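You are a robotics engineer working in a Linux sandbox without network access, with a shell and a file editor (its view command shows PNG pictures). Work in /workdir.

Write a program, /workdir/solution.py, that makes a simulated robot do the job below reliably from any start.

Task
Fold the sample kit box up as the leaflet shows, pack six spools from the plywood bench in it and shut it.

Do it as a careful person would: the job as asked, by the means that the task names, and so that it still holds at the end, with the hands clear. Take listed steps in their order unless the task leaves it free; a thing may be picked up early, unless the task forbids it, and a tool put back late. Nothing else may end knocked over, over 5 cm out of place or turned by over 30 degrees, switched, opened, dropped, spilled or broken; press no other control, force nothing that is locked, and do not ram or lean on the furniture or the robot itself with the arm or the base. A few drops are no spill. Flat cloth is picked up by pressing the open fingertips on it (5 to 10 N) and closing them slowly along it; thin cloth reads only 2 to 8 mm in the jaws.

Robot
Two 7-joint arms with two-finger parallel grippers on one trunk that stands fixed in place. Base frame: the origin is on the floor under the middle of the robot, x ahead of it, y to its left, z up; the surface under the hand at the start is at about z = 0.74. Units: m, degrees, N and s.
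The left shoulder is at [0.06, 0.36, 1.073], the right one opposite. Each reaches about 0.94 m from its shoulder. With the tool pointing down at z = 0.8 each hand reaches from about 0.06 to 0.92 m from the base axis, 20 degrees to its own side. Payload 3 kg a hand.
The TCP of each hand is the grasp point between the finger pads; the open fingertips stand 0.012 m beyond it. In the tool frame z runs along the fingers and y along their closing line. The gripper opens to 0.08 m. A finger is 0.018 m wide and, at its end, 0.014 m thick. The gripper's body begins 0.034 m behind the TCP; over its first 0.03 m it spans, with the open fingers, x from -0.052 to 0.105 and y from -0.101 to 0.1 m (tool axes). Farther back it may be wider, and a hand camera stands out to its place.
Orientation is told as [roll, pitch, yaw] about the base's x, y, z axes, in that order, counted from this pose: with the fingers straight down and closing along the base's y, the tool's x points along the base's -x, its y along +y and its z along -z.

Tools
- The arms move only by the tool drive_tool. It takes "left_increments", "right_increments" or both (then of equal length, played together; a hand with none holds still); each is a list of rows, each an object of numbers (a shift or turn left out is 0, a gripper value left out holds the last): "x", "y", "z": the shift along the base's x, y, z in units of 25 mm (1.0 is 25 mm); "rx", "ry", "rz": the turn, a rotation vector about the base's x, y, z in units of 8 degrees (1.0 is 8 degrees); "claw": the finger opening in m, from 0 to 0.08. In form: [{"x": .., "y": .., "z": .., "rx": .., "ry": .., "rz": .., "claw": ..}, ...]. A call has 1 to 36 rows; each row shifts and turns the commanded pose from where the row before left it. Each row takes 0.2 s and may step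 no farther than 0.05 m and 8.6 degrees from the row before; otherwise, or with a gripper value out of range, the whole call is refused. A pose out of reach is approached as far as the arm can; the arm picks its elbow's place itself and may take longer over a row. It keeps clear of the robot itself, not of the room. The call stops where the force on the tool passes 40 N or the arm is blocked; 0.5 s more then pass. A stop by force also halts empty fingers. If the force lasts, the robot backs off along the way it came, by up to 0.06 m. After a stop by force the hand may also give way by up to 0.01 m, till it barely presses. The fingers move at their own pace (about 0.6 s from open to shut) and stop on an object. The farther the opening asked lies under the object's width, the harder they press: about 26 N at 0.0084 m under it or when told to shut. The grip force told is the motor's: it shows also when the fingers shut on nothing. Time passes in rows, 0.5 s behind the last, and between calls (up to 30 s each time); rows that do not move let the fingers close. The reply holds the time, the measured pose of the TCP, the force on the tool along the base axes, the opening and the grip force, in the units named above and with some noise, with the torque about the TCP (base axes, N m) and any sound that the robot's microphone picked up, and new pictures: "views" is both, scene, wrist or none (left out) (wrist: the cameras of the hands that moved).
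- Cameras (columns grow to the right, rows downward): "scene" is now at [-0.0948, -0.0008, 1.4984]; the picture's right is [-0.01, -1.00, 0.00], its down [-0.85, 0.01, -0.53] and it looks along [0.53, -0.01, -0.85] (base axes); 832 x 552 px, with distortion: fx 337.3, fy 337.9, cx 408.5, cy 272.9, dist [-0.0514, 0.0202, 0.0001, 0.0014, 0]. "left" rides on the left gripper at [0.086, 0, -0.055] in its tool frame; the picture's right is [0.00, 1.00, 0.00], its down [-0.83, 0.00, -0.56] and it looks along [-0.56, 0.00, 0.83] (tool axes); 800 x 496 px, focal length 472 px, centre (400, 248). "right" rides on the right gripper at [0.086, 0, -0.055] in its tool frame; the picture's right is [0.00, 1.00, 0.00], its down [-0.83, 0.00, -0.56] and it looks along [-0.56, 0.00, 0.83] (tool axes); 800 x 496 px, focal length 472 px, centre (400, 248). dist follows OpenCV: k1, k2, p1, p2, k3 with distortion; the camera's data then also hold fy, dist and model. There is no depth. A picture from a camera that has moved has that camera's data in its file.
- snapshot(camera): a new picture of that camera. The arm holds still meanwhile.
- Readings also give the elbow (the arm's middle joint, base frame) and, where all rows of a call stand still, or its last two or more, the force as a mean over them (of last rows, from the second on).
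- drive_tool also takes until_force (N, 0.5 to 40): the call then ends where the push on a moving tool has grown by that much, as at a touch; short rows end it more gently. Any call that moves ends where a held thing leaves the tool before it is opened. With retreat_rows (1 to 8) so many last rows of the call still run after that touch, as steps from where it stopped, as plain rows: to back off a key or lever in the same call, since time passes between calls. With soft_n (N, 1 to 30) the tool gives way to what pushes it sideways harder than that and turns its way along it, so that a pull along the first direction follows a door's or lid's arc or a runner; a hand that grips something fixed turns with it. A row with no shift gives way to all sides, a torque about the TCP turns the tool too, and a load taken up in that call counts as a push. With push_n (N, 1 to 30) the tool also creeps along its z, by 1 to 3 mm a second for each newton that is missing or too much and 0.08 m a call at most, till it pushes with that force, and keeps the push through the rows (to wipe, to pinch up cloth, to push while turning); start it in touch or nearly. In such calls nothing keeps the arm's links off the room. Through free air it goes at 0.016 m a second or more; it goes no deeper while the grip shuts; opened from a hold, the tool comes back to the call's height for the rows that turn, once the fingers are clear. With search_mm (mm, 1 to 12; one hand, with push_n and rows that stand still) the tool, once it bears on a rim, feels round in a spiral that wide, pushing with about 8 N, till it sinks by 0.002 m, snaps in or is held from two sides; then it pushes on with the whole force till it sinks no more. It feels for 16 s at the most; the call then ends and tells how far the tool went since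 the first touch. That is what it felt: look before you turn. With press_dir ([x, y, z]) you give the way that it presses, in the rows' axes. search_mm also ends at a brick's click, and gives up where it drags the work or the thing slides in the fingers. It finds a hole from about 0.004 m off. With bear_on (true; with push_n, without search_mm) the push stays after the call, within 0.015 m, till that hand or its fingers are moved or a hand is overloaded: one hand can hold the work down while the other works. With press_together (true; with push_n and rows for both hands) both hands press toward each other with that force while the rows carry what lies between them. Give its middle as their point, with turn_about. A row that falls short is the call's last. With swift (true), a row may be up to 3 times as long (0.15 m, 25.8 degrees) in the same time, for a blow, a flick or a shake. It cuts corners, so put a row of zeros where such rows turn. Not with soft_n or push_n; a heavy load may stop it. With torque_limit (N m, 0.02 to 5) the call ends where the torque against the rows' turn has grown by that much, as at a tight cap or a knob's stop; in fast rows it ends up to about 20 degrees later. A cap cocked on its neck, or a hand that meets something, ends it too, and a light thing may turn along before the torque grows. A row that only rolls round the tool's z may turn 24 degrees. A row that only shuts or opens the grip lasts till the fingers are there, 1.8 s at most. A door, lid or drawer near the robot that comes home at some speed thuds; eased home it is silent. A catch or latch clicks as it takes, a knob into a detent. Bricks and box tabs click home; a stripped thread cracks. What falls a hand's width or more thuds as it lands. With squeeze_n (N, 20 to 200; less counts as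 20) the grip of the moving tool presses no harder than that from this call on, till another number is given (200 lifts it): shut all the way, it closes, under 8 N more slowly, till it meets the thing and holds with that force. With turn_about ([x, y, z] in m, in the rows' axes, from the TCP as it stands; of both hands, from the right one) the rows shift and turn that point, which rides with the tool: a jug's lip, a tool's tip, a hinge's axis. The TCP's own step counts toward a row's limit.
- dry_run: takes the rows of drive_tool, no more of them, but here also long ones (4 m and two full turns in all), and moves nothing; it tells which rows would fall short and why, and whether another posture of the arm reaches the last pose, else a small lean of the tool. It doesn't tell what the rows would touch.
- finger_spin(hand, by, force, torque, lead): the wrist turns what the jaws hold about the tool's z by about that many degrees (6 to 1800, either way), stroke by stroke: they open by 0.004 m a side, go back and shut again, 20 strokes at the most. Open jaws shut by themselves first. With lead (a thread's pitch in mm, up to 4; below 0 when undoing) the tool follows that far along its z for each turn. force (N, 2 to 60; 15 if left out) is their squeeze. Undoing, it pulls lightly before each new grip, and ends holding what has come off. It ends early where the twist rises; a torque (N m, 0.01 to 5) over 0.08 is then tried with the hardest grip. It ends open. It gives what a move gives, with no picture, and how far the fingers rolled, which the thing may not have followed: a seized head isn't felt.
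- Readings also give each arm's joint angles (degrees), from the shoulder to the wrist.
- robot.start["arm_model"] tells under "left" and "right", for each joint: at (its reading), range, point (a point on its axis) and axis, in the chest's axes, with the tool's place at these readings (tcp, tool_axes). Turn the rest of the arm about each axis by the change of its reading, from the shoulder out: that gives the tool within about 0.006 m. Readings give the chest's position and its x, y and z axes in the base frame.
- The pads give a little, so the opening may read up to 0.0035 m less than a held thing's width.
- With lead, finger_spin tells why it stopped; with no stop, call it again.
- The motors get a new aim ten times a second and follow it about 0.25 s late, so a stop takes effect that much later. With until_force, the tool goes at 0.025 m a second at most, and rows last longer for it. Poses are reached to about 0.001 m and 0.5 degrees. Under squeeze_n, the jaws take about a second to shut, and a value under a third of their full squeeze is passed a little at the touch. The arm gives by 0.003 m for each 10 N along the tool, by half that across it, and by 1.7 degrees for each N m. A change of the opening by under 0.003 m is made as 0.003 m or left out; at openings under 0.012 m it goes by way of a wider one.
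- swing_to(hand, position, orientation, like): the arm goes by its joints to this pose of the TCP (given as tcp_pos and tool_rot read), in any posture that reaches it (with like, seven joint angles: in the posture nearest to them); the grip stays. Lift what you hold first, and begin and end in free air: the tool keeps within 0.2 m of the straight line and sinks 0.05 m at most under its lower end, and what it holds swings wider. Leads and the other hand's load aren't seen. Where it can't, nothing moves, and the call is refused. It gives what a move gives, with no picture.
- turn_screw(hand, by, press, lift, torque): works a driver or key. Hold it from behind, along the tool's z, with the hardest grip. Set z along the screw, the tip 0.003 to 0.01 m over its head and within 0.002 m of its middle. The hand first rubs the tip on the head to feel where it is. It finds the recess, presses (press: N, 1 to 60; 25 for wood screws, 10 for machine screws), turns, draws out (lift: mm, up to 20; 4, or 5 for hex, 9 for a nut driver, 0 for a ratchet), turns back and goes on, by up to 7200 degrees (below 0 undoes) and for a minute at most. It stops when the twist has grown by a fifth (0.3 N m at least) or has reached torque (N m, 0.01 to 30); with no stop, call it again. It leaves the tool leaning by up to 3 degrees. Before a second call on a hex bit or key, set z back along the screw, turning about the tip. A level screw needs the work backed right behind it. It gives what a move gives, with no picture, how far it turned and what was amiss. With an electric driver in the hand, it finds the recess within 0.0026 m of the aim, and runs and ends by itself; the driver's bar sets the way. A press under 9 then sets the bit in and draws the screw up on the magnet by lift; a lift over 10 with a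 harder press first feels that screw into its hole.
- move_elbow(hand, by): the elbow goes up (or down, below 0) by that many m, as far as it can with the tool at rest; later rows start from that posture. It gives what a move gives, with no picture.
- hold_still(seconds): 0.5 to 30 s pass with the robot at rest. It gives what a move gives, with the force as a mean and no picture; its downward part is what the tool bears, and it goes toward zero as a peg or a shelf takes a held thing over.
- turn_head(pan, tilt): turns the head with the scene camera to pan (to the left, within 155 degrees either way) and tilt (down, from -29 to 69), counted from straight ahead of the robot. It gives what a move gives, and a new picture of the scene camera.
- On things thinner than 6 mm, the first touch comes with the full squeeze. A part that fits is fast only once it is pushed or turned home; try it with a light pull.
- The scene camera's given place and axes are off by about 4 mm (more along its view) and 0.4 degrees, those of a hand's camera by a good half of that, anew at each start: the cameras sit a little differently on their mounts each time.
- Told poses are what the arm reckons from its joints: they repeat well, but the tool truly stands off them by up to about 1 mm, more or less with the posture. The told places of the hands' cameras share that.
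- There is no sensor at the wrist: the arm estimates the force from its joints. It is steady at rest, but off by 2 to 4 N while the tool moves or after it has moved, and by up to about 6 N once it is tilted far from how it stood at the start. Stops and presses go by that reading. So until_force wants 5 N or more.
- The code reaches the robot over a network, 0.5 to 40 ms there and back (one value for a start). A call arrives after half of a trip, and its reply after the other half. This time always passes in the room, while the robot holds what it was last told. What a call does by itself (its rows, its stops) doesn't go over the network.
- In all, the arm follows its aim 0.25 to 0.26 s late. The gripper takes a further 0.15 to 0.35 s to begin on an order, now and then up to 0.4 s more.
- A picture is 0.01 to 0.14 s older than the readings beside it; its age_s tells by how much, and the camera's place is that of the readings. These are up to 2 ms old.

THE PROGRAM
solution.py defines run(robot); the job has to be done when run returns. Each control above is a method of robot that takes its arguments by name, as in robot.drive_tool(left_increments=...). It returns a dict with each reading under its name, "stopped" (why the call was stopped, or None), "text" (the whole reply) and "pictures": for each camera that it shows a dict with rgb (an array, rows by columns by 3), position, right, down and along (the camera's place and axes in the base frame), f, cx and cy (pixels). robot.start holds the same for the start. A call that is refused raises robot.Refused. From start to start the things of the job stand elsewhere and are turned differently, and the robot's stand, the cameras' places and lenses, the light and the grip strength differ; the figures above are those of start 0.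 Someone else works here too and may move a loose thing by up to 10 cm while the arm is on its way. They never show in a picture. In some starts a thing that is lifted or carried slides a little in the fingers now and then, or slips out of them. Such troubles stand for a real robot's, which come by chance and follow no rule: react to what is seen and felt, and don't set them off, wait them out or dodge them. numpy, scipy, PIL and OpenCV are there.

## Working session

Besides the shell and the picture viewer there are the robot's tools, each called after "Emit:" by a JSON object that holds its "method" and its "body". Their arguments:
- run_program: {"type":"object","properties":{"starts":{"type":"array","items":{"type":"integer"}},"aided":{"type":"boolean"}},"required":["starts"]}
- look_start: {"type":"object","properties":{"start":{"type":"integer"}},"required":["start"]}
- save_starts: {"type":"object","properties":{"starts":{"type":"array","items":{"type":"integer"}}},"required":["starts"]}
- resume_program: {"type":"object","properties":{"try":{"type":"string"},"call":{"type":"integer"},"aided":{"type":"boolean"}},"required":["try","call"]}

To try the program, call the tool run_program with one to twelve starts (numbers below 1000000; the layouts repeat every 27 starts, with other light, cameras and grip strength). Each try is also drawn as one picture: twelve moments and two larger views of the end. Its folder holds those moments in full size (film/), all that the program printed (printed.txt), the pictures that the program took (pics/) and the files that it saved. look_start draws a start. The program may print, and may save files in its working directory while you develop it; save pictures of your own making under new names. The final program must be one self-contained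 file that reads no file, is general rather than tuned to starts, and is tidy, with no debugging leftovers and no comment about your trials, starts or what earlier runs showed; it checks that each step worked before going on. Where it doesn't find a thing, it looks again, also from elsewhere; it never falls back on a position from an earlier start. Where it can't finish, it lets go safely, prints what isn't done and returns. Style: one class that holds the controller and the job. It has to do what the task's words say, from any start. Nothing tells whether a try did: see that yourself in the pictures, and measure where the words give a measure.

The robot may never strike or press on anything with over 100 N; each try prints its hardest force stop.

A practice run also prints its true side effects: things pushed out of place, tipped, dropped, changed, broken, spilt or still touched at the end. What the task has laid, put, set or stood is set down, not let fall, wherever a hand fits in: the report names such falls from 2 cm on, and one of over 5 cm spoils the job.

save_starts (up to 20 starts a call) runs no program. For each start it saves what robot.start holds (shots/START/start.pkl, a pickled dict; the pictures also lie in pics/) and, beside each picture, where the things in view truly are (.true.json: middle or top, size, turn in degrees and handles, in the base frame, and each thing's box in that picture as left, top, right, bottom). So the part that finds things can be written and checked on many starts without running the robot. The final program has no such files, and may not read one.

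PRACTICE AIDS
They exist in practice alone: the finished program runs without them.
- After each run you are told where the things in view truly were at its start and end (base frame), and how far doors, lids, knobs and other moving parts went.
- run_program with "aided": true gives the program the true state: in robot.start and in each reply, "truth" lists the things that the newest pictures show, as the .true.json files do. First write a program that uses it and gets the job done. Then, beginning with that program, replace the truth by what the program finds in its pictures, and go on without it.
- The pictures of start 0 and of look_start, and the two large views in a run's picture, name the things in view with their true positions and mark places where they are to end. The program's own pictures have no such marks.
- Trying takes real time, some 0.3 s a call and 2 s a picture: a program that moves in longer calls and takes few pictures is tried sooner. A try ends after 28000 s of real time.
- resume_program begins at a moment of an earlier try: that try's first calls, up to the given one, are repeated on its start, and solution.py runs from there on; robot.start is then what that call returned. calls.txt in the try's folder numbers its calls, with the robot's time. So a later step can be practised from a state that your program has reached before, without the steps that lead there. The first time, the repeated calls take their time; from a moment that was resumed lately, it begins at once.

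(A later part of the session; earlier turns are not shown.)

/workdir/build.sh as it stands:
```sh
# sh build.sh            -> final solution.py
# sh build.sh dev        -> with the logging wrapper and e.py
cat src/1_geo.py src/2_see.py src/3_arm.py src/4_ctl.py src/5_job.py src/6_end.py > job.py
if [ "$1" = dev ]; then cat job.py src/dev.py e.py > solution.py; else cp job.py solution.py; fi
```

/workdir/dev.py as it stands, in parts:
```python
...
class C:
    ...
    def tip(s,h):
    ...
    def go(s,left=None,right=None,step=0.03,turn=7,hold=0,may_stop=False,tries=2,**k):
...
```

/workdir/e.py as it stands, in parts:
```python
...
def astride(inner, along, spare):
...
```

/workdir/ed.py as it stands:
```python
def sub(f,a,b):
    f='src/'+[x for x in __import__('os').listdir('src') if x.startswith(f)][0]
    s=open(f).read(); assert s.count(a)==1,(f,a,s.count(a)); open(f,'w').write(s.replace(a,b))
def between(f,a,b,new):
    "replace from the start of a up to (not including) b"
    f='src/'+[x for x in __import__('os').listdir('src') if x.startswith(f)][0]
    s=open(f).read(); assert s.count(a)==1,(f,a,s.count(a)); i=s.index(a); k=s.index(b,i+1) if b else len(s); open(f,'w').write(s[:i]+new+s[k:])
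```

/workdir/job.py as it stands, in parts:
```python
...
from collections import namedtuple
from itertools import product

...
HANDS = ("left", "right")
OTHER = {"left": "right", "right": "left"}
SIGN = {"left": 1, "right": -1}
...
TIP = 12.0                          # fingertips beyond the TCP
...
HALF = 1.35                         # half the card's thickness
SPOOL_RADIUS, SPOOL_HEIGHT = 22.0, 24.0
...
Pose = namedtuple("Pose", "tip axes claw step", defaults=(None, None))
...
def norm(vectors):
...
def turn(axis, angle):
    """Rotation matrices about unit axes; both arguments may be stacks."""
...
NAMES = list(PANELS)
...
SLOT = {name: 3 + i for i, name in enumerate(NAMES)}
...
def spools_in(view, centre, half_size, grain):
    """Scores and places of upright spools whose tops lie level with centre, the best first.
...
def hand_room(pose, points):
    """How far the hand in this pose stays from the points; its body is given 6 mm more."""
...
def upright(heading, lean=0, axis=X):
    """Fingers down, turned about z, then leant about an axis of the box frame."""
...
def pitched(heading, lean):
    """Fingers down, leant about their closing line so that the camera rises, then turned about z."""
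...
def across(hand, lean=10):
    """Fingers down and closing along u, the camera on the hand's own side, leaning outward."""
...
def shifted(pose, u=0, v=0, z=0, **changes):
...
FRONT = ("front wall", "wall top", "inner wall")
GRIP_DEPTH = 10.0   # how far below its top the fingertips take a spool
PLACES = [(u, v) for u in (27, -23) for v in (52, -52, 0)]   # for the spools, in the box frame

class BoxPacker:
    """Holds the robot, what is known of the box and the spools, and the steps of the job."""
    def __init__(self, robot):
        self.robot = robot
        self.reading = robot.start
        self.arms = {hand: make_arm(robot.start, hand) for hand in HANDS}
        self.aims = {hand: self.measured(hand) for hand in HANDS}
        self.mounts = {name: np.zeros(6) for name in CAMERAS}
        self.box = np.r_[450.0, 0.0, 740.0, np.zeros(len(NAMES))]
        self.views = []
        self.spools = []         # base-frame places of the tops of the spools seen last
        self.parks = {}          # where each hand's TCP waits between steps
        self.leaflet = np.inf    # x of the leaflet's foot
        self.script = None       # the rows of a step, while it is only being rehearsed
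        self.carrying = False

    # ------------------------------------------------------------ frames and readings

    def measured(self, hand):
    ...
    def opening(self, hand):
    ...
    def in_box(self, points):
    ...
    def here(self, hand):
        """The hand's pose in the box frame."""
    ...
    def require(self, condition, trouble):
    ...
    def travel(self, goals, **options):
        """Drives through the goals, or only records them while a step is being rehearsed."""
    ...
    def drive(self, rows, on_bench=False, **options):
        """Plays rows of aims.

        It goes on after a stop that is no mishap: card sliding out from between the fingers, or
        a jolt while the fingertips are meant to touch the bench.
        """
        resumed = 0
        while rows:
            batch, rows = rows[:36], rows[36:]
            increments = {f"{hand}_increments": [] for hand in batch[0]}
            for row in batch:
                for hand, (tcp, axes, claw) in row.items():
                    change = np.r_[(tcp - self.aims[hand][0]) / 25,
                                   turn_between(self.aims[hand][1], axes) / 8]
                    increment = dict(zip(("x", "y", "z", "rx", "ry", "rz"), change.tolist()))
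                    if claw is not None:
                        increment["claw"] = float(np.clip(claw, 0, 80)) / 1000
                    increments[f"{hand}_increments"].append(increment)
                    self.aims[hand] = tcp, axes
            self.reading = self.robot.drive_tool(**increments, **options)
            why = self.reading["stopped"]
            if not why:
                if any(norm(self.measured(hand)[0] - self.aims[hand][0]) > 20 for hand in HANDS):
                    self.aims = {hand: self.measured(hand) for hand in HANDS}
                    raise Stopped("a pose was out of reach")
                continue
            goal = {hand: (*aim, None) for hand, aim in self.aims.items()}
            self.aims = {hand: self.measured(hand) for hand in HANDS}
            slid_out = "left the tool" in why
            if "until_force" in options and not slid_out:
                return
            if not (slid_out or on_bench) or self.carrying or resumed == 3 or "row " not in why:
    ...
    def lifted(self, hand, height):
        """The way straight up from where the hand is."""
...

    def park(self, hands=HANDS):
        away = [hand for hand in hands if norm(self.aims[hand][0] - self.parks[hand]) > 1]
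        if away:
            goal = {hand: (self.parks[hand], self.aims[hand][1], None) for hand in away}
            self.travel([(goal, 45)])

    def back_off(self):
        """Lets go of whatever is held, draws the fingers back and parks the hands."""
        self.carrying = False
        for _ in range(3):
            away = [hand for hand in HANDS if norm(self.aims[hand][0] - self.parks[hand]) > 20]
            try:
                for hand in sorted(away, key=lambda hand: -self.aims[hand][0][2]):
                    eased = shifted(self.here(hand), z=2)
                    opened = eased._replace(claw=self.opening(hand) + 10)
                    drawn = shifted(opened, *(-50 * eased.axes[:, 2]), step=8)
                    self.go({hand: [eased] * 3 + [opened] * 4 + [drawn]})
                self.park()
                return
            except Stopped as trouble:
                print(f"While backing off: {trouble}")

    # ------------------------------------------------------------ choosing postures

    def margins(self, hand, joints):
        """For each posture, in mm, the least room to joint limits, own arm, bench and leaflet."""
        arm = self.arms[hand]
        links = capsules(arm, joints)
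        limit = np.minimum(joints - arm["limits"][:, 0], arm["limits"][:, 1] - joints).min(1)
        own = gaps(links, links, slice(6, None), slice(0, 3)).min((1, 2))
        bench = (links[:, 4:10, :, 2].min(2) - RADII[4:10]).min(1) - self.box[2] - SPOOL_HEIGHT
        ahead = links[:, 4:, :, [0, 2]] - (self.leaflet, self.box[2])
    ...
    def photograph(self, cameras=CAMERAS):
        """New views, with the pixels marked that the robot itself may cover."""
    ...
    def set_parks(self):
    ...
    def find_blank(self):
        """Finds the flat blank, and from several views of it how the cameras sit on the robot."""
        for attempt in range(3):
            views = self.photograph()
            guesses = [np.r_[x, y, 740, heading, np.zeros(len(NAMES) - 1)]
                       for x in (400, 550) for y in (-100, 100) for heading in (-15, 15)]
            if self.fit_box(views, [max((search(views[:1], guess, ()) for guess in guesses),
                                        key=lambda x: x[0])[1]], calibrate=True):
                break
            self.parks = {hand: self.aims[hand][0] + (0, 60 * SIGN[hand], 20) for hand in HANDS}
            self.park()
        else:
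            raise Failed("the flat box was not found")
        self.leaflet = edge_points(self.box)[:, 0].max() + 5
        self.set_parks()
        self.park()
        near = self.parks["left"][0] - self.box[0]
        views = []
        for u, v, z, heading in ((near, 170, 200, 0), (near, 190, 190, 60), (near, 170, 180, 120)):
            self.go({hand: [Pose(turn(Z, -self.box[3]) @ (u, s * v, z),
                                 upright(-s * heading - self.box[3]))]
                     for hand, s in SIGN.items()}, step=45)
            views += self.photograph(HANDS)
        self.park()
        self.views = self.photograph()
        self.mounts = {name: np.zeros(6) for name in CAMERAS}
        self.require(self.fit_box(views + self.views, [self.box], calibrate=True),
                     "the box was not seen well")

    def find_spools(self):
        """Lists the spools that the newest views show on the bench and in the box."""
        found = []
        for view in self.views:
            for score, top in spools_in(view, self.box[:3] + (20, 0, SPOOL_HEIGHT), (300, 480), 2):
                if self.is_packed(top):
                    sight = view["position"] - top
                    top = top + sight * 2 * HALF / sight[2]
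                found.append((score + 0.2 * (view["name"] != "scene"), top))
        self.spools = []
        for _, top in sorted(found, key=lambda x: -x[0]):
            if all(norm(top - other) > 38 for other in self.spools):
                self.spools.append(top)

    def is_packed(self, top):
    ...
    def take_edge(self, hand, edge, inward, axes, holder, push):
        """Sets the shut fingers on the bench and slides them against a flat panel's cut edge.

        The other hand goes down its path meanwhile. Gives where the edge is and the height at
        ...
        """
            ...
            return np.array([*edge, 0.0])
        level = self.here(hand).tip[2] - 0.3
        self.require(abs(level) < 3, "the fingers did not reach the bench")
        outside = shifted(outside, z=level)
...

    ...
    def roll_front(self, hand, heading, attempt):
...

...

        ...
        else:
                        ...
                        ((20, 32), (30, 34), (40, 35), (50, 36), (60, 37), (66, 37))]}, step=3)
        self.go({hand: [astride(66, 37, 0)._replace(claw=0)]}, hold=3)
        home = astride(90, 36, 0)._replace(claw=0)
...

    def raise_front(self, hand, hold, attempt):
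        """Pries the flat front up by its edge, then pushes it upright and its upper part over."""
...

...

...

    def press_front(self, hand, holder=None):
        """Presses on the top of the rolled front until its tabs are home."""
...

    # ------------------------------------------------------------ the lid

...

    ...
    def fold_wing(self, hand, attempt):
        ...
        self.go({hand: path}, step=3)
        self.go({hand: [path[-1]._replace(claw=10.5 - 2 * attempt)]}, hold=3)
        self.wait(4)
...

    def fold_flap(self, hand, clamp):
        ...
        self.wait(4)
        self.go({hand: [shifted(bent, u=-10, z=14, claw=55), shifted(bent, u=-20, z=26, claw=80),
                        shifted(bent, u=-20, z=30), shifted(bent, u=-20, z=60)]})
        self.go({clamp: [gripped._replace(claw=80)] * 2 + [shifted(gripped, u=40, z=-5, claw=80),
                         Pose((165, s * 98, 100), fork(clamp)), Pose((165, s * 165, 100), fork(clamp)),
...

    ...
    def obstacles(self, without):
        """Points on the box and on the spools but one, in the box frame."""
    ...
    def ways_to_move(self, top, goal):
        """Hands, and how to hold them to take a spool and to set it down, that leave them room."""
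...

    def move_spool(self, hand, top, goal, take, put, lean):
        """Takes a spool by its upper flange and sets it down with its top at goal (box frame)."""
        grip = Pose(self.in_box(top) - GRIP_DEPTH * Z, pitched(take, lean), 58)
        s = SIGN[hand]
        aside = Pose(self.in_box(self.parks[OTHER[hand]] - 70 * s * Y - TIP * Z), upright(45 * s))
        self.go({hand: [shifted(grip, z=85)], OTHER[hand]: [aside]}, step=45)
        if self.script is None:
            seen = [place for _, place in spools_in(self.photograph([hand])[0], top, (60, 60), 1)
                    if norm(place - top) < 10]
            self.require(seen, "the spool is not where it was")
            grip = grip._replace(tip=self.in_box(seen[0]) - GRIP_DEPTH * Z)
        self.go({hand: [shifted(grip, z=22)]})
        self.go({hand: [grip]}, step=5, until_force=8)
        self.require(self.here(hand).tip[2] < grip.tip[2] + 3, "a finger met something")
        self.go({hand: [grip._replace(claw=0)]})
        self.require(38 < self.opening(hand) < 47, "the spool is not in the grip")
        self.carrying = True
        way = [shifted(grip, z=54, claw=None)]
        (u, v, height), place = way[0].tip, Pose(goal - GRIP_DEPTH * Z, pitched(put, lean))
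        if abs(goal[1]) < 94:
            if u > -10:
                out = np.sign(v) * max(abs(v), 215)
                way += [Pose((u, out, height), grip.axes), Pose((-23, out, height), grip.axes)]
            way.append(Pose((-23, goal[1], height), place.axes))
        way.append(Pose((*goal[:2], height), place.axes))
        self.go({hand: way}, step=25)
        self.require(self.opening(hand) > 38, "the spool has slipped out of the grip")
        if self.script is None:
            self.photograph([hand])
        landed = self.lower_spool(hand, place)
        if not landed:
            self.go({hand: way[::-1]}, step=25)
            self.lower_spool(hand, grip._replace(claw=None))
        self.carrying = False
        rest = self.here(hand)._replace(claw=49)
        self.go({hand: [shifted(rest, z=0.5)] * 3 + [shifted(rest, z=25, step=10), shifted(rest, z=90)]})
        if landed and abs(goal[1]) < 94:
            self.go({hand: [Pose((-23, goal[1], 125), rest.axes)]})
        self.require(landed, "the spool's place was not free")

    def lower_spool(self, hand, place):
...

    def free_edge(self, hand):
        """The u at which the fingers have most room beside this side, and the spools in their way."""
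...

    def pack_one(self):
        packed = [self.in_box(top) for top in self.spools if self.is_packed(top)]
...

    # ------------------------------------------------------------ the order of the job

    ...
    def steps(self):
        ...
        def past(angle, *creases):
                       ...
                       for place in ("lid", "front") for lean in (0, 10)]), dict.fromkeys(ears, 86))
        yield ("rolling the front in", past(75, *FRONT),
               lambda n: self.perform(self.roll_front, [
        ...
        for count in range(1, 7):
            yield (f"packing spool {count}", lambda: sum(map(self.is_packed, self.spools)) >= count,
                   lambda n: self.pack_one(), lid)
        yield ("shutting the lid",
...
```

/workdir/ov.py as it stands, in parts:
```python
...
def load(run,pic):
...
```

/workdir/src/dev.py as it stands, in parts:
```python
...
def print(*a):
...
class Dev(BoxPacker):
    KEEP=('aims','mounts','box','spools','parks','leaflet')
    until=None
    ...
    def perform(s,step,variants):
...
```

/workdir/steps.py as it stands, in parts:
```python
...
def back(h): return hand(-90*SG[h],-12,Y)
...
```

View /workdir/tmp/a.png

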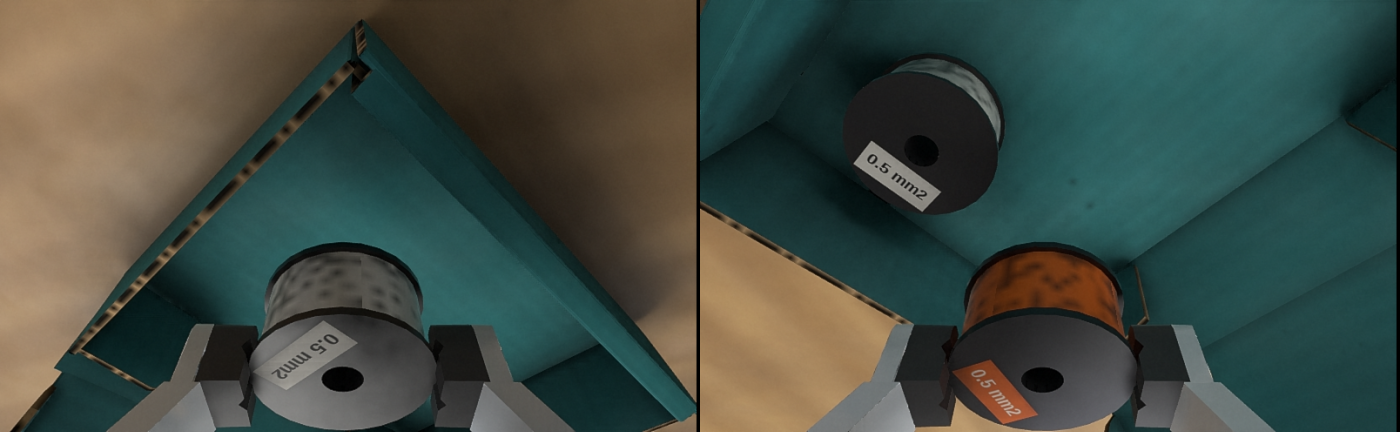

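```bash
cd /workdir; cat > tmp/p.py <<'E'
from ed import *
sub('1','from itertools import product','from itertools import product, takewhile')
sub('4','''GRIP_DEPTH = 10.0   # how far below its top the fingertips take a spool
''','''GRIP_DEPTH = 15.0   # how far below its top the fingertips take a spool
CARRY_HEIGHT = 51.0  # of a carried spool's foot, just over the box's walls
''')
sub('4','''        self.carrying = False

    # ------------------------------------------------------------ frames''','''        self.carrying = False
        self.clicks = 0          # heard since the front's tabs were last pushed at their slots

    # ------------------------------------------------------------ frames''')
sub('4','''            batch, rows = rows[:36], rows[36:]
''','''            batch = list(takewhile(lambda row: row.keys() == rows[0].keys(), rows[:36]))
            rows = rows[len(batch):]
''')
sub('4','''            why = self.reading["stopped"]
            if not why:
                if any(norm(self.measured(hand)[0] - self.aims[hand][0]) > 20 for hand in HANDS):
''','''            self.clicks += self.reading.get("heard", "").count("click")
            why = self.reading["stopped"]
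            if not why:
                if "out of reach" in self.reading["text"]:
''')
between('4','    def park(self','    # ------------------------------------------------------------ choosing','''    def park(self, hands=HANDS):
        away = [hand for hand in hands if norm(self.aims[hand][0] - self.parks[hand]) > 5]
        if away:
            goal = {hand: (self.parks[hand], self.aims[hand][1], None) for hand in away}
            self.travel([(goal, 45)])
        for hand in away:
            if self.script is None and norm(self.measured(hand)[0] - self.aims[hand][0]) > 3:
                self.aims[hand] = self.measured(hand)

    def withdraw(self, hand):
        """Sets down or lets go of what the hand holds, and draws its fingers back."""
        if self.carrying and 38 < self.opening(hand) < 47:
            pose = self.here(hand)
            self.go({hand: [shifted(pose, z=5 - pose.tip[2])]}, step=5, until_force=6)
        eased = shifted(self.here(hand), z=2)
        opened = eased._replace(claw=self.opening(hand) + 10)
        drawn = shifted(opened, *(-50 * eased.axes[:, 2]), step=8)
        self.go({hand: [eased] * 3 + [opened] * 4 + [drawn]})

    def back_off(self):
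        """Withdraws the hands that are at work, the higher one first, and parks them."""
        low = [hand for hand in HANDS if self.aims[hand][0][2] < self.box[2] + 225]
        moves = [(self.withdraw, hand) for hand in sorted(low, key=lambda h: -self.aims[h][0][2])]
        for move, hands in moves + [(self.park, HANDS), (self.park, HANDS[:1]), (self.park, HANDS[1:])]:
            try:
                move(hands)
            except Stopped as trouble:
                print(f"While backing off: {trouble}")
        self.carrying = False

''')
sub('5','''        level = self.here(hand).tip[2] - 0.3
''','''        level = self.here(hand).tip[2] + 0.1
''')
between('5','''        self.go({hand: [astride(66, 37, 0)._replace(claw=0)]}, hold=3)''','    def raise_front','''        self.clicks = 0
        self.go({hand: [shifted(astride(66, 37, 0), u=-2, claw=0)]}, hold=3, squeeze_n=20)
        home = astride(90, 36, 0)._replace(claw=0)
        self.go({hand: [home]}, step=2, hold=3)
        pinched = self.opening(hand) < 13
        if pinched:
            # The pinch holds the tabs over their slots, and the sliding pads drag them in.
            home = shifted(home, u=self.here(hand).tip[0] - home.tip[0] - 0.7)
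            self.go({hand: [shifted(home, z=-8)]}, step=1, hold=2)
            if self.clicks < 2 and self.script is None:
                self.go({hand: [shifted(home, z=-9, axes=across(hand, lean))
                                for lean in (15, 18, 15, 12, 9, 6, 9, 12) * 2]})
        free = self.here(hand)._replace(claw=26)
        self.go({hand: [free._replace(claw=None)] + [free] * 3 + [shifted(free, z=62)]}, squeeze_n=200)
        self.require(pinched and self.clicks >= 2, "the inner wall's tabs did not click home")
        top = Pose((-65, s * 45, 48), across(hand, 12), 0)
        self.go({hand: [shifted(top, z=26)] * 3 + [shifted(top, z=5), shifted(top, z=-7.5, step=2)]},
                hold=3)
        self.go({hand: self.lifted(hand, 90)})
        self.go({holder: self.lifted(holder, 90)})

''')
between('5','    def press_front(','    # ------------------------------------------------------------ the lid','')
sub('5','claw=10.5 - 2 * attempt','claw=max(7.5 - 3 * attempt, 0)')
sub('5','''        self.go({hand: [shifted(bent, u=-10, z=14, claw=55), shifted(bent, u=-20, z=26, claw=80),
                        shifted(bent, u=-20, z=30), shifted(bent, u=-20, z=60)]})
''','''        self.go({hand: [shifted(bent, u=-10, z=14, claw=55)]
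                 + [shifted(bent, u=-20, z=z, claw=80) for z in (26, 30, 60)]})
''')
between('6','    def move_spool(','    def free_edge(','''    def move_spool(self, hand, top, goal, take, put, lean):
        """Takes a spool by its upper flange and sets it down with its top at goal (box frame)."""
        grip = Pose(self.in_box(top) - GRIP_DEPTH * Z, pitched(take, lean), 58)
        place = Pose(goal - GRIP_DEPTH * Z, pitched(put, lean))
        s = SIGN[hand]
        aside = Pose(self.in_box(self.parks[OTHER[hand]] - 70 * s * Y - TIP * Z), upright(45 * s))
        under_lid = [Pose((-23, goal[1], 125), place.axes)] if abs(goal[1]) < 94 else []
        self.go({hand: under_lid[:self.is_packed(top)] + [shifted(grip, z=90)], OTHER[hand]: [aside]},
                step=45)
        offset = self.spool_offset(hand, top)
        self.require(norm(offset) < 10, "the spool is not where it was")
        grip = shifted(grip, *offset)
        self.go({hand: [shifted(grip, z=27)]})
        self.go({hand: [grip]}, step=5, until_force=8)
        self.require(self.here(hand).tip[2] < grip.tip[2] + 3, "a finger met something")
        self.go({hand: [grip._replace(claw=0)]})
        self.require(38 < self.opening(hand) < 47, "the spool is not in the grip")
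        self.carrying = True
        landed = self.carry(hand, grip._replace(claw=None), place)
        self.carrying = False
        rest = self.here(hand)._replace(claw=49)
        self.go({hand: [shifted(rest, z=0.5)] * 3 + [shifted(rest, z=30, step=10), shifted(rest, z=95)]
                 + under_lid[:landed]})
        self.require(landed, "the spool could not be brought to its place")

    def spool_offset(self, hand, top):
        """How far from top the hand's camera sees a spool, in the box frame; 15 mm if it doesn't."""
        if self.script is not None:
            return np.zeros(3)
        seen = [place - top for _, place in spools_in(self.photograph([hand])[0], top, (60, 60), 1)]
        return min(seen + [15 * X], key=norm) @ turn(Z, self.box[3])

    def carry(self, hand, grip, place):
        """Brings the held spool to its place, round the lid, or else back; tells which it did."""
        height = CARRY_HEIGHT + SPOOL_HEIGHT - GRIP_DEPTH
        u, v, _ = grip.tip
        way = [Pose((u, v, height), grip.axes)]
        over = [Pose((*place.tip[:2], height), place.axes)]
        if abs(place.tip[1]) < 94 < abs(v):
            side = np.sign(v)
            if u > 40:
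                way += [Pose((u, side * max(abs(v), 205), height), grip.axes),
                        Pose((40, side * 205, height), grip.axes)]
            way.append(Pose((-23, side * 135, height), place.axes))
            over.insert(0, Pose((-23, place.tip[1], height), place.axes))
        try:
            self.go({hand: way}, step=25)
            tcp, axes = self.measured(hand)
            slid = norm(self.spool_offset(hand, tcp + TIP * axes[:, 2] + GRIP_DEPTH * Z))
            over = [shifted(pose, z=slid * (slid > 2.5)) for pose in way[-1:] + over]
            self.go({hand: over}, step=25)
            if self.lower_spool(hand, place):
                return True
            self.go({hand: over[::-1]}, step=25)
        except Stopped as trouble:
            print(f"While carrying a spool: {trouble}")
        self.require(self.opening(hand) > 38, "the spool has slipped out of the grip")
        gone = norm(self.here(hand).tip[:2] - (u, v)) + 3
        self.go({hand: [pose for pose in way[::-1] if norm(np.subtract(pose.tip[:2], (u, v))) < gone]},
                step=25)
        self.lower_spool(hand, grip)
        return False

    def lower_spool(self, hand, place):
        """Lowers the spool until it bears on something; tells whether that is as low as meant."""
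        self.require(self.opening(hand) > 38, "the spool has slipped out of the grip")
        self.go({hand: [shifted(place, z=-2)]}, step=5, until_force=6)
        return self.here(hand).tip[2] < place.tip[2] + 17

''')
between('6','    def pack_one(','    # ------------------------------------------------------------ the order','''    def is_settled(self, top):
        return norm(np.subtract(PLACES, self.in_box(top)[:2])).min() < 6

    def pack_one(self):
        """Brings the spool that is nearest to a free place there; a stray one in the box first."""
        def is_free(place, top):
            return all(norm(self.in_box(other)[:2] - place) > 43
                       for other in self.spools if other is not top)

        pairs = [(top, np.array([*place, SPOOL_HEIGHT + 2 * HALF])) for top in self.spools
                 for place in PLACES if not self.is_settled(top) and is_free(place, top)]
        self.require(pairs, "no spool and free place for it were found")
        top, goal = min(pairs, key=lambda pair: (
            not self.is_packed(pair[0]), norm(self.in_box(pair[0]) - pair[1]) - abs(pair[1][1])))
        self.perform(self.move_spool, self.ways_to_move(top, goal))

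''')
sub('6','''        self.set_parks()
        self.park()

    def work_at''','''        self.set_parks()

    def work_at''')
sub('6','''yield ("rolling the front in", past(75, *FRONT),''','''yield ("rolling the front in", lambda: self.clicks >= 2 and past(70, *FRONT)(),''')
sub('6','''lambda: sum(map(self.is_packed, self.spools)) >= count,
                   lambda n: self.pack_one(), lid)''','''lambda: sum(map(self.is_settled, self.spools)) >= count,
                   lambda n: self.pack_one(), lid, 8)''')
E
python3 tmp/p.py; sed -i "s/KEEP=('aims','mounts','box','spools','parks','leaflet')/KEEP=('aims','mounts','box','spools','parks','leaflet','clicks')/" src/dev.py; printf 'def run(robot):\n    Dev(robot).run()\n' > e.py; sh build.sh dev; cat kk.sh; cat k5.py | head -70; python3 - <<'E'
import pickle,glob
for f in glob.glob('runs/04[45]*/log.pkl'):
    for n,name,k,d in pickle.load(open(f,'rb')):
        if 'reach' in d.get('text',''): print(f,n,[l[:150] for l in d['text'].split('\n') if 'reach' in l])
E
```

```text
export OMP_NUM_THREADS=1; (python3 kin2.py 0 1 2 3 4 5 6 > tmp/ka.txt 2>&1 & python3 kin2.py 7 8 9 10 11 12 13 > tmp/kb.txt 2>&1; wait); cat tmp/ka.txt tmp/kb.txt | grep -v "^    [1][0-9] "| sed -E 's/^(.{70}).*( [0-9.]+s \|.*)$/\1...\2/; s/(\[.{24}).*\]/\1/' | cut -c1-200
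from kin import *
rec=pickle.load(open('tmp/rec.pkl','rb'))
i=[k for k,e in enumerate(rec) if e==('label','wing2')][0]
replay(rec[i:],(0.398,-0.017,8),verbose=True)
print(A['left'].lim)
runs/045_start3/log.pkl 467 ['left hand out of reach, approached as far as the arm can: row 12 (row 12: joint 4 at its end (1 is at the shoulder); short by 0.009 m and 0.0 degrees)']
runs/045_start3/log.pkl 469 ['left hand out of reach, approached as far as the arm can: row 8 (row 8: joint 4 at its end (1 is at the shoulder); short by 0.005 m and 0.0 degrees)']
runs/045_start3/log.pkl 471 ['left hand out of reach, approached as far as the arm can: row 8 (row 8: joint 4 at its end (1 is at the shoulder); short by 0.005 m and 0.0 degrees)']
runs/045_start3/log.pkl 473 ['left hand out of reach, approached as far as the arm can: row 8 (row 8: joint 4 at its end (1 is at the shoulder); short by 0.005 m and 0.0 degrees)']
runs/045_start3/log.pkl 508 ['right hand out of reach, approached as far as the arm can: row 5 (row 5: the arm would meet the other arm; short by 0.009 m and 0.0 degrees)']
runs/045_start3/log.pkl 510 ['right hand out of reach, approached as far as the arm can: row 9 (row 9: the arm would meet the other arm; short by 0.007 m and 0.0 degrees)']
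runs/045_start3/log.pkl 512 ['right hand out of reach, approached as far as the arm can: row 9 (row 9: the arm would meet the other arm; short by 0.007 m and 0.0 degrees)']
runs/045_start3/log.pkl 514 ['right hand out of reach, approached as far as the arm can: row 9 (row 9: the arm would meet the other arm; short by 0.007 m and 0.0 degrees)']
```

```bash
cd /workdir; python3 - <<'E'
from ed import *
sub('6','''        self.go({hand: under_lid[:self.is_packed(top)] + [shifted(grip, z=90)], OTHER[hand]: [aside]},
                step=45)
''','''        if self.is_packed(top):
            self.go({hand: under_lid, OTHER[hand]: [aside]}, step=45)
        self.go({hand: [shifted(grip, z=90)], OTHER[hand]: [aside]}, step=45)
''')
sub('6','''        self.go({hand: [shifted(rest, z=0.5)] * 3 + [shifted(rest, z=30, step=10), shifted(rest, z=95)]
                 + under_lid[:landed]})
''','''        self.go({hand: [shifted(rest, z=0.5)] * 3 + [shifted(rest, z=30, step=10), shifted(rest, z=95)]
                 + (under_lid if landed else [])})
''')
E
sh build.sh dev; cat kin2.py
```

```text
"kinematic check of all steps on the known layouts"
import sys,pickle,json,time
from job import *
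np.set_printoptions(suppress=True,linewidth=220,precision=0)
class Kin:
    class Refused(Exception): pass
    def __init__(s,i):
        s.start=pickle.load(open('shots/%d/start.pkl'%i,'rb')); s.arms={h:make_arm(s.start,h) for h in HANDS}; s.q={h:np.array([s.start[h+'_joint angles']]) for h in HANDS}; s.t=0
        s.cmd={h:[x[0] for x in forward(s.arms[h],s.q[h])[:2]] for h in HANDS}
    def read(s):
        r={'stopped':None}
        for h in HANDS:
            p,R=s.cmd[h]; r[h+'_tcp_pos']=p/1000; r[h+'_tool_rot']=Rotation.from_matrix(R@DOWN).as_euler('xyz',degrees=True); r[h+'_joint angles']=s.q[h][0]; r[h+'_opening']=0.04; r[h+'_wrist_force']=np.zeros(3)
        return r
    def put(s,h,p,R,q): s.cmd[h]=[p,R]; s.q[h]=q
class K(BoxPacker):
    def perform(s,step,variants,show=True):
        t0=time.time(); best=None; out=[]
        for a in variants:
            paths=s.rehearse(step,a); m,post=s.plan(paths); out.append('%s:%.0f'%(str(a[0])[0]+''.join(str(x)[:4]+',' for x in a[1:] if isinstance(x,(str,int))),m))
            if best is None or m>best[0]+2: best=m,post,paths,a
            if m>12 and not ALL: break
        m,post,paths,a=best; L={}; txt=''
        for h,path in paths.items():
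            q=post[h][None]; M=[]; L[h]=[]; Q=[]; d=abs(q-s.joints(h)).max()
            for p,R in path:
                q=follow(s.arms[h],q,p,R); mm,l=s.margins(h,q); M.append(np.r_[mm[:,0],30-10*norm(forward(s.arms[h],q)[0][0]-p)]); L[h].append(l[0]); Q.append(q[0])
            M=np.array(M); k=M.min(0).argmin(); Q=np.array(Q); j=np.minimum(Q-s.arms[h]['limits'][:,0],s.arms[h]['limits'][:,1]-Q).min(0).argmin()
            txt+=' | %s %s %.0f @%d%% d%.0f'%(h[0],['q%d'%(j+1),'own','bench','leaf','side','reach'][k],M.min(),100*M[:,k].argmin()/len(M),d)
            if VERB: txt+=str(Q[M[:,k].argmin()])
            s.robot.put(h,*path[-1],q)
        if len(L)==2:
            g=gaps(np.array(L['left']),np.array(L['right']),slice(5,None),slice(5,None)); g[...,-2:,-2:]=1e9; i=np.unravel_index(g.argmin(),g.shape); txt+=' | arms %.0f @%d%% %d/%d'%(g.min()-25,100*i[0]/len(g),i[1]+5,i[2]+5)
        s.reading=s.robot.read(); s.aims={h:s.measured(h) for h in HANDS}
        RES.setdefault(step.__name__,[]).append((m,I,'%s %.1fs'%(' '.join(out),time.time()-t0)+txt))
        if step.__name__=='move_spool':
            s.spools=[x if x is not a[1] else s.box[:3]+turn(Z,s.box[3])@a[2] for x in s.spools]
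        if step.__name__=='fold_wing': s.box[SLOT[a[0]+' wing']]=90
    def see_to(s,name,done,work,hoped,tries=4):
        did=not done()
        for _ in range(3 if 'clear' in name else 1):
            if done(): break
            work(0)
        for k,v in hoped.items():
            if 'wing' not in k: s.box[SLOT[k]]=v
        if did: s.perform(s.face_box,[(0,{})])
RES={}; ALL='all' in sys.argv; VERB='v' in sys.argv
for I in [int(x) for x in sys.argv[1:] if x.isdigit()] or range(14):
    r=Kin(I); j=K(r); T=json.load(open('shots/%d/pics/000_scene.true.json'%I))['things']; b=[x for x in T if x['name']=='sample kit box'][0]
    j.box[:4]=b['centre'][0]*1000,b['centre'][1]*1000,740,b['yaw']+90; j.spools=[np.array([*x['centre'][:2],0.764])*1000 for x in T if x['name']=='spool']
    j.leaflet=edge_points(j.box)[:,0].max()+5; j.set_parks()
    for h in HANDS:
        R=upright(-120*SIGN[h]); q=r.q[h]; p0=r.cmd[h][0]
        for k in np.linspace(0,1,16): q=follow(r.arms[h],q,p0+k*(j.parks[h]-p0),upright(-120*SIGN[h]*k))
        r.put(h,j.parks[h],R,q)
    j.reading=r.read(); j.aims={h:j.measured(h) for h in HANDS}
    for st in j.steps(): j.see_to(*st)
for k,v in RES.items():
    print('==',k,len(v),np.array(sorted(x[0] for x in v))[:14])
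    for x in sorted(v)[:(99 if 'full' in sys.argv else 5)]:
        if x[0]<14 or 'full' in sys.argv: print('   %3.0f #%d %s'%x)
```

```bash
cd /workdir; sed -i "s/r={'stopped':None}/r={'stopped':None,'text':''}/" kin2.py; python3 - <<'E'
from job import *
import job,pickle
class R: start=pickle.load(open('shots/0/start.pkl','rb'))
j=BoxPacker(R); j.box[:4]=400,0,740,0
for n in NAMES[1:]: j.box[SLOT[n]]=88
j.box[SLOT['back wall']]=43; j.box[SLOT['lid']]=3; j.box[SLOT['flap']]=62
for u,v in PLACES:
    j.spools=[j.box[:3]+(a,b,26.7) for a,b in PLACES if (a,b)!=(u,v)]
    P=j.obstacles(None)
    print((u,v),[[ [round(hand_room(Pose(np.array([u,v,26.7-d]),pitched(h,lean),49),P),1) for h in (-135,-45,45,135)] for lean in (0,14)] for d in (10,15)])
E
sh kk.sh
```

```text
(27, 52) [[[np.float64(-0.9), np.float64(-11.1), np.float64(0.4), np.float64(-11.1)], [np.float64(1.6), np.float64(-24.0), np.float64(-5.5), np.float64(-2.0)]], [[np.float64(-1.3), np.float64(-11.9), np.float64(-0.7), np.float64(-11.9)], [np.float64(-2.0), np.float64(-24.9), np.float64(-5.5), np.float64(-4.3)]]]
(27, -52) [[[np.float64(-11.1), np.float64(0.5), np.float64(-11.1), np.float64(-0.9)], [np.float64(-2.0), np.float64(-4.9), np.float64(-24.0), np.float64(1.6)]], [[np.float64(-11.9), np.float64(-0.7), np.float64(-11.9), np.float64(-1.3)], [np.float64(-4.3), np.float64(-6.1), np.float64(-24.9), np.float64(-2.0)]]]
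(27, 0) [[[np.float64(0.9), np.float64(4.4), np.float64(0.9), np.float64(4.4)], [np.float64(1.6), np.float64(-3.2), np.float64(-5.4), np.float64(1.6)]], [[np.float64(0.9), np.float64(3.9), np.float64(0.9), np.float64(3.9)], [np.float64(-2.1), np.float64(-4.4), np.float64(-5.9), np.float64(-2.1)]]]
(-23, 52) [[[np.float64(0.6), np.float64(0.2), np.float64(0.6), np.float64(0.2)], [np.float64(-2.5), np.float64(1.6), np.float64(-2.0), np.float64(-2.9)]], [[np.float64(-0.4), np.float64(-0.8), np.float64(-0.4), np.float64(-0.8)], [np.float64(-4.4), np.float64(-2.0), np.float64(-4.3), np.float64(-4.5)]]]
(-23, -52) [[[np.float64(0.2), np.float64(0.6), np.float64(0.2), np.float64(0.6)], [np.float64(-2.9), np.float64(-2.0), np.float64(1.6), np.float64(-2.6)]], [[np.float64(-0.8), np.float64(-0.4), np.float64(-0.8), np.float64(-0.4)], [np.float64(-4.5), np.float64(-4.3), np.float64(-2.0), np.float64(-4.4)]]]
(-23, 0) [[[np.float64(0.4), np.float64(0.4), np.float64(0.4), np.float64(0.4)], [np.float64(-2.7), np.float64(1.6), np.float64(1.6), np.float64(-2.8)]], [[np.float64(-0.7), np.float64(-0.7), np.float64(-0.7), np.float64(-0.7)], [np.float64(-4.0), np.float64(-0.9), np.float64(-0.9), np.float64(-4.0)]]]
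== fold_side 14 [15. 15. 15. 15. 15. 15. 
== face_box 112 [25. 25. 25. 25. 25. 25. 
== fold_ears 14 [17. 25. 25. 25. 25. 25. 
== roll_front 7 [12. 18. 18. 18. 18. 18. 
== raise_back 7 [25. 25. 25. 25. 25. 25. 
== fold_wing 14 [16. 17. 20. 25. 25. 25. 
== fold_flap 7 [13. 18. 25. 25. 25. 25. 
== move_spool 42 [12. 15. 16. 16. 17. 18. 
== shut_lid 7 [12. 12. 12. 12. 12. 12. 
== fold_side 14 [15. 15. 15. 15. 15. 15. 
== face_box 112 [25. 25. 25. 25. 25. 25. 
== fold_ears 14 [ 4. 20. 23. 25. 25. 25. 
     4 #11 rlid,0,0,:-8 rlid,10,0,:4 rfron,0,0,:-45 rfron,10,0,:-35 4.5s | l reach 29 @3% d44 | r q4 4 @54% d61 | arms 40 @30% 9/10
== roll_front 7 [18. 18. 18. 18. 18. 18. 
== raise_back 7 [12. 25. 25. 25. 25. 25. 
== fold_wing 14 [ 9. 16. 21. 25. 25. 25. 
     9 #12 l0,:9 0.5s | l reach 30 @2% d113 | r reach 30 @2% d102 | arms 73 @59% 10/9
== fold_flap 7 [ 9. 10. 21. 25. 25. 25. 
     9 #12 rleft,:9 0.6s | l side 11 @0% d103 | r q3 9 @23% d111 | arms 37 @65% 11/9
== move_spool 42 [15. 18. 20. 20. 21. 22. 
== shut_lid 7 [12. 12. 12. 12. 12. 12. 
```

```bash
cd /workdir; sed -i 's/^GRIP_DEPTH = 15.0/GRIP_DEPTH = 13.0/' src/4_ctl.py; sh build.sh dev; python3 -c "import solution"
```

```text
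(no output)
```

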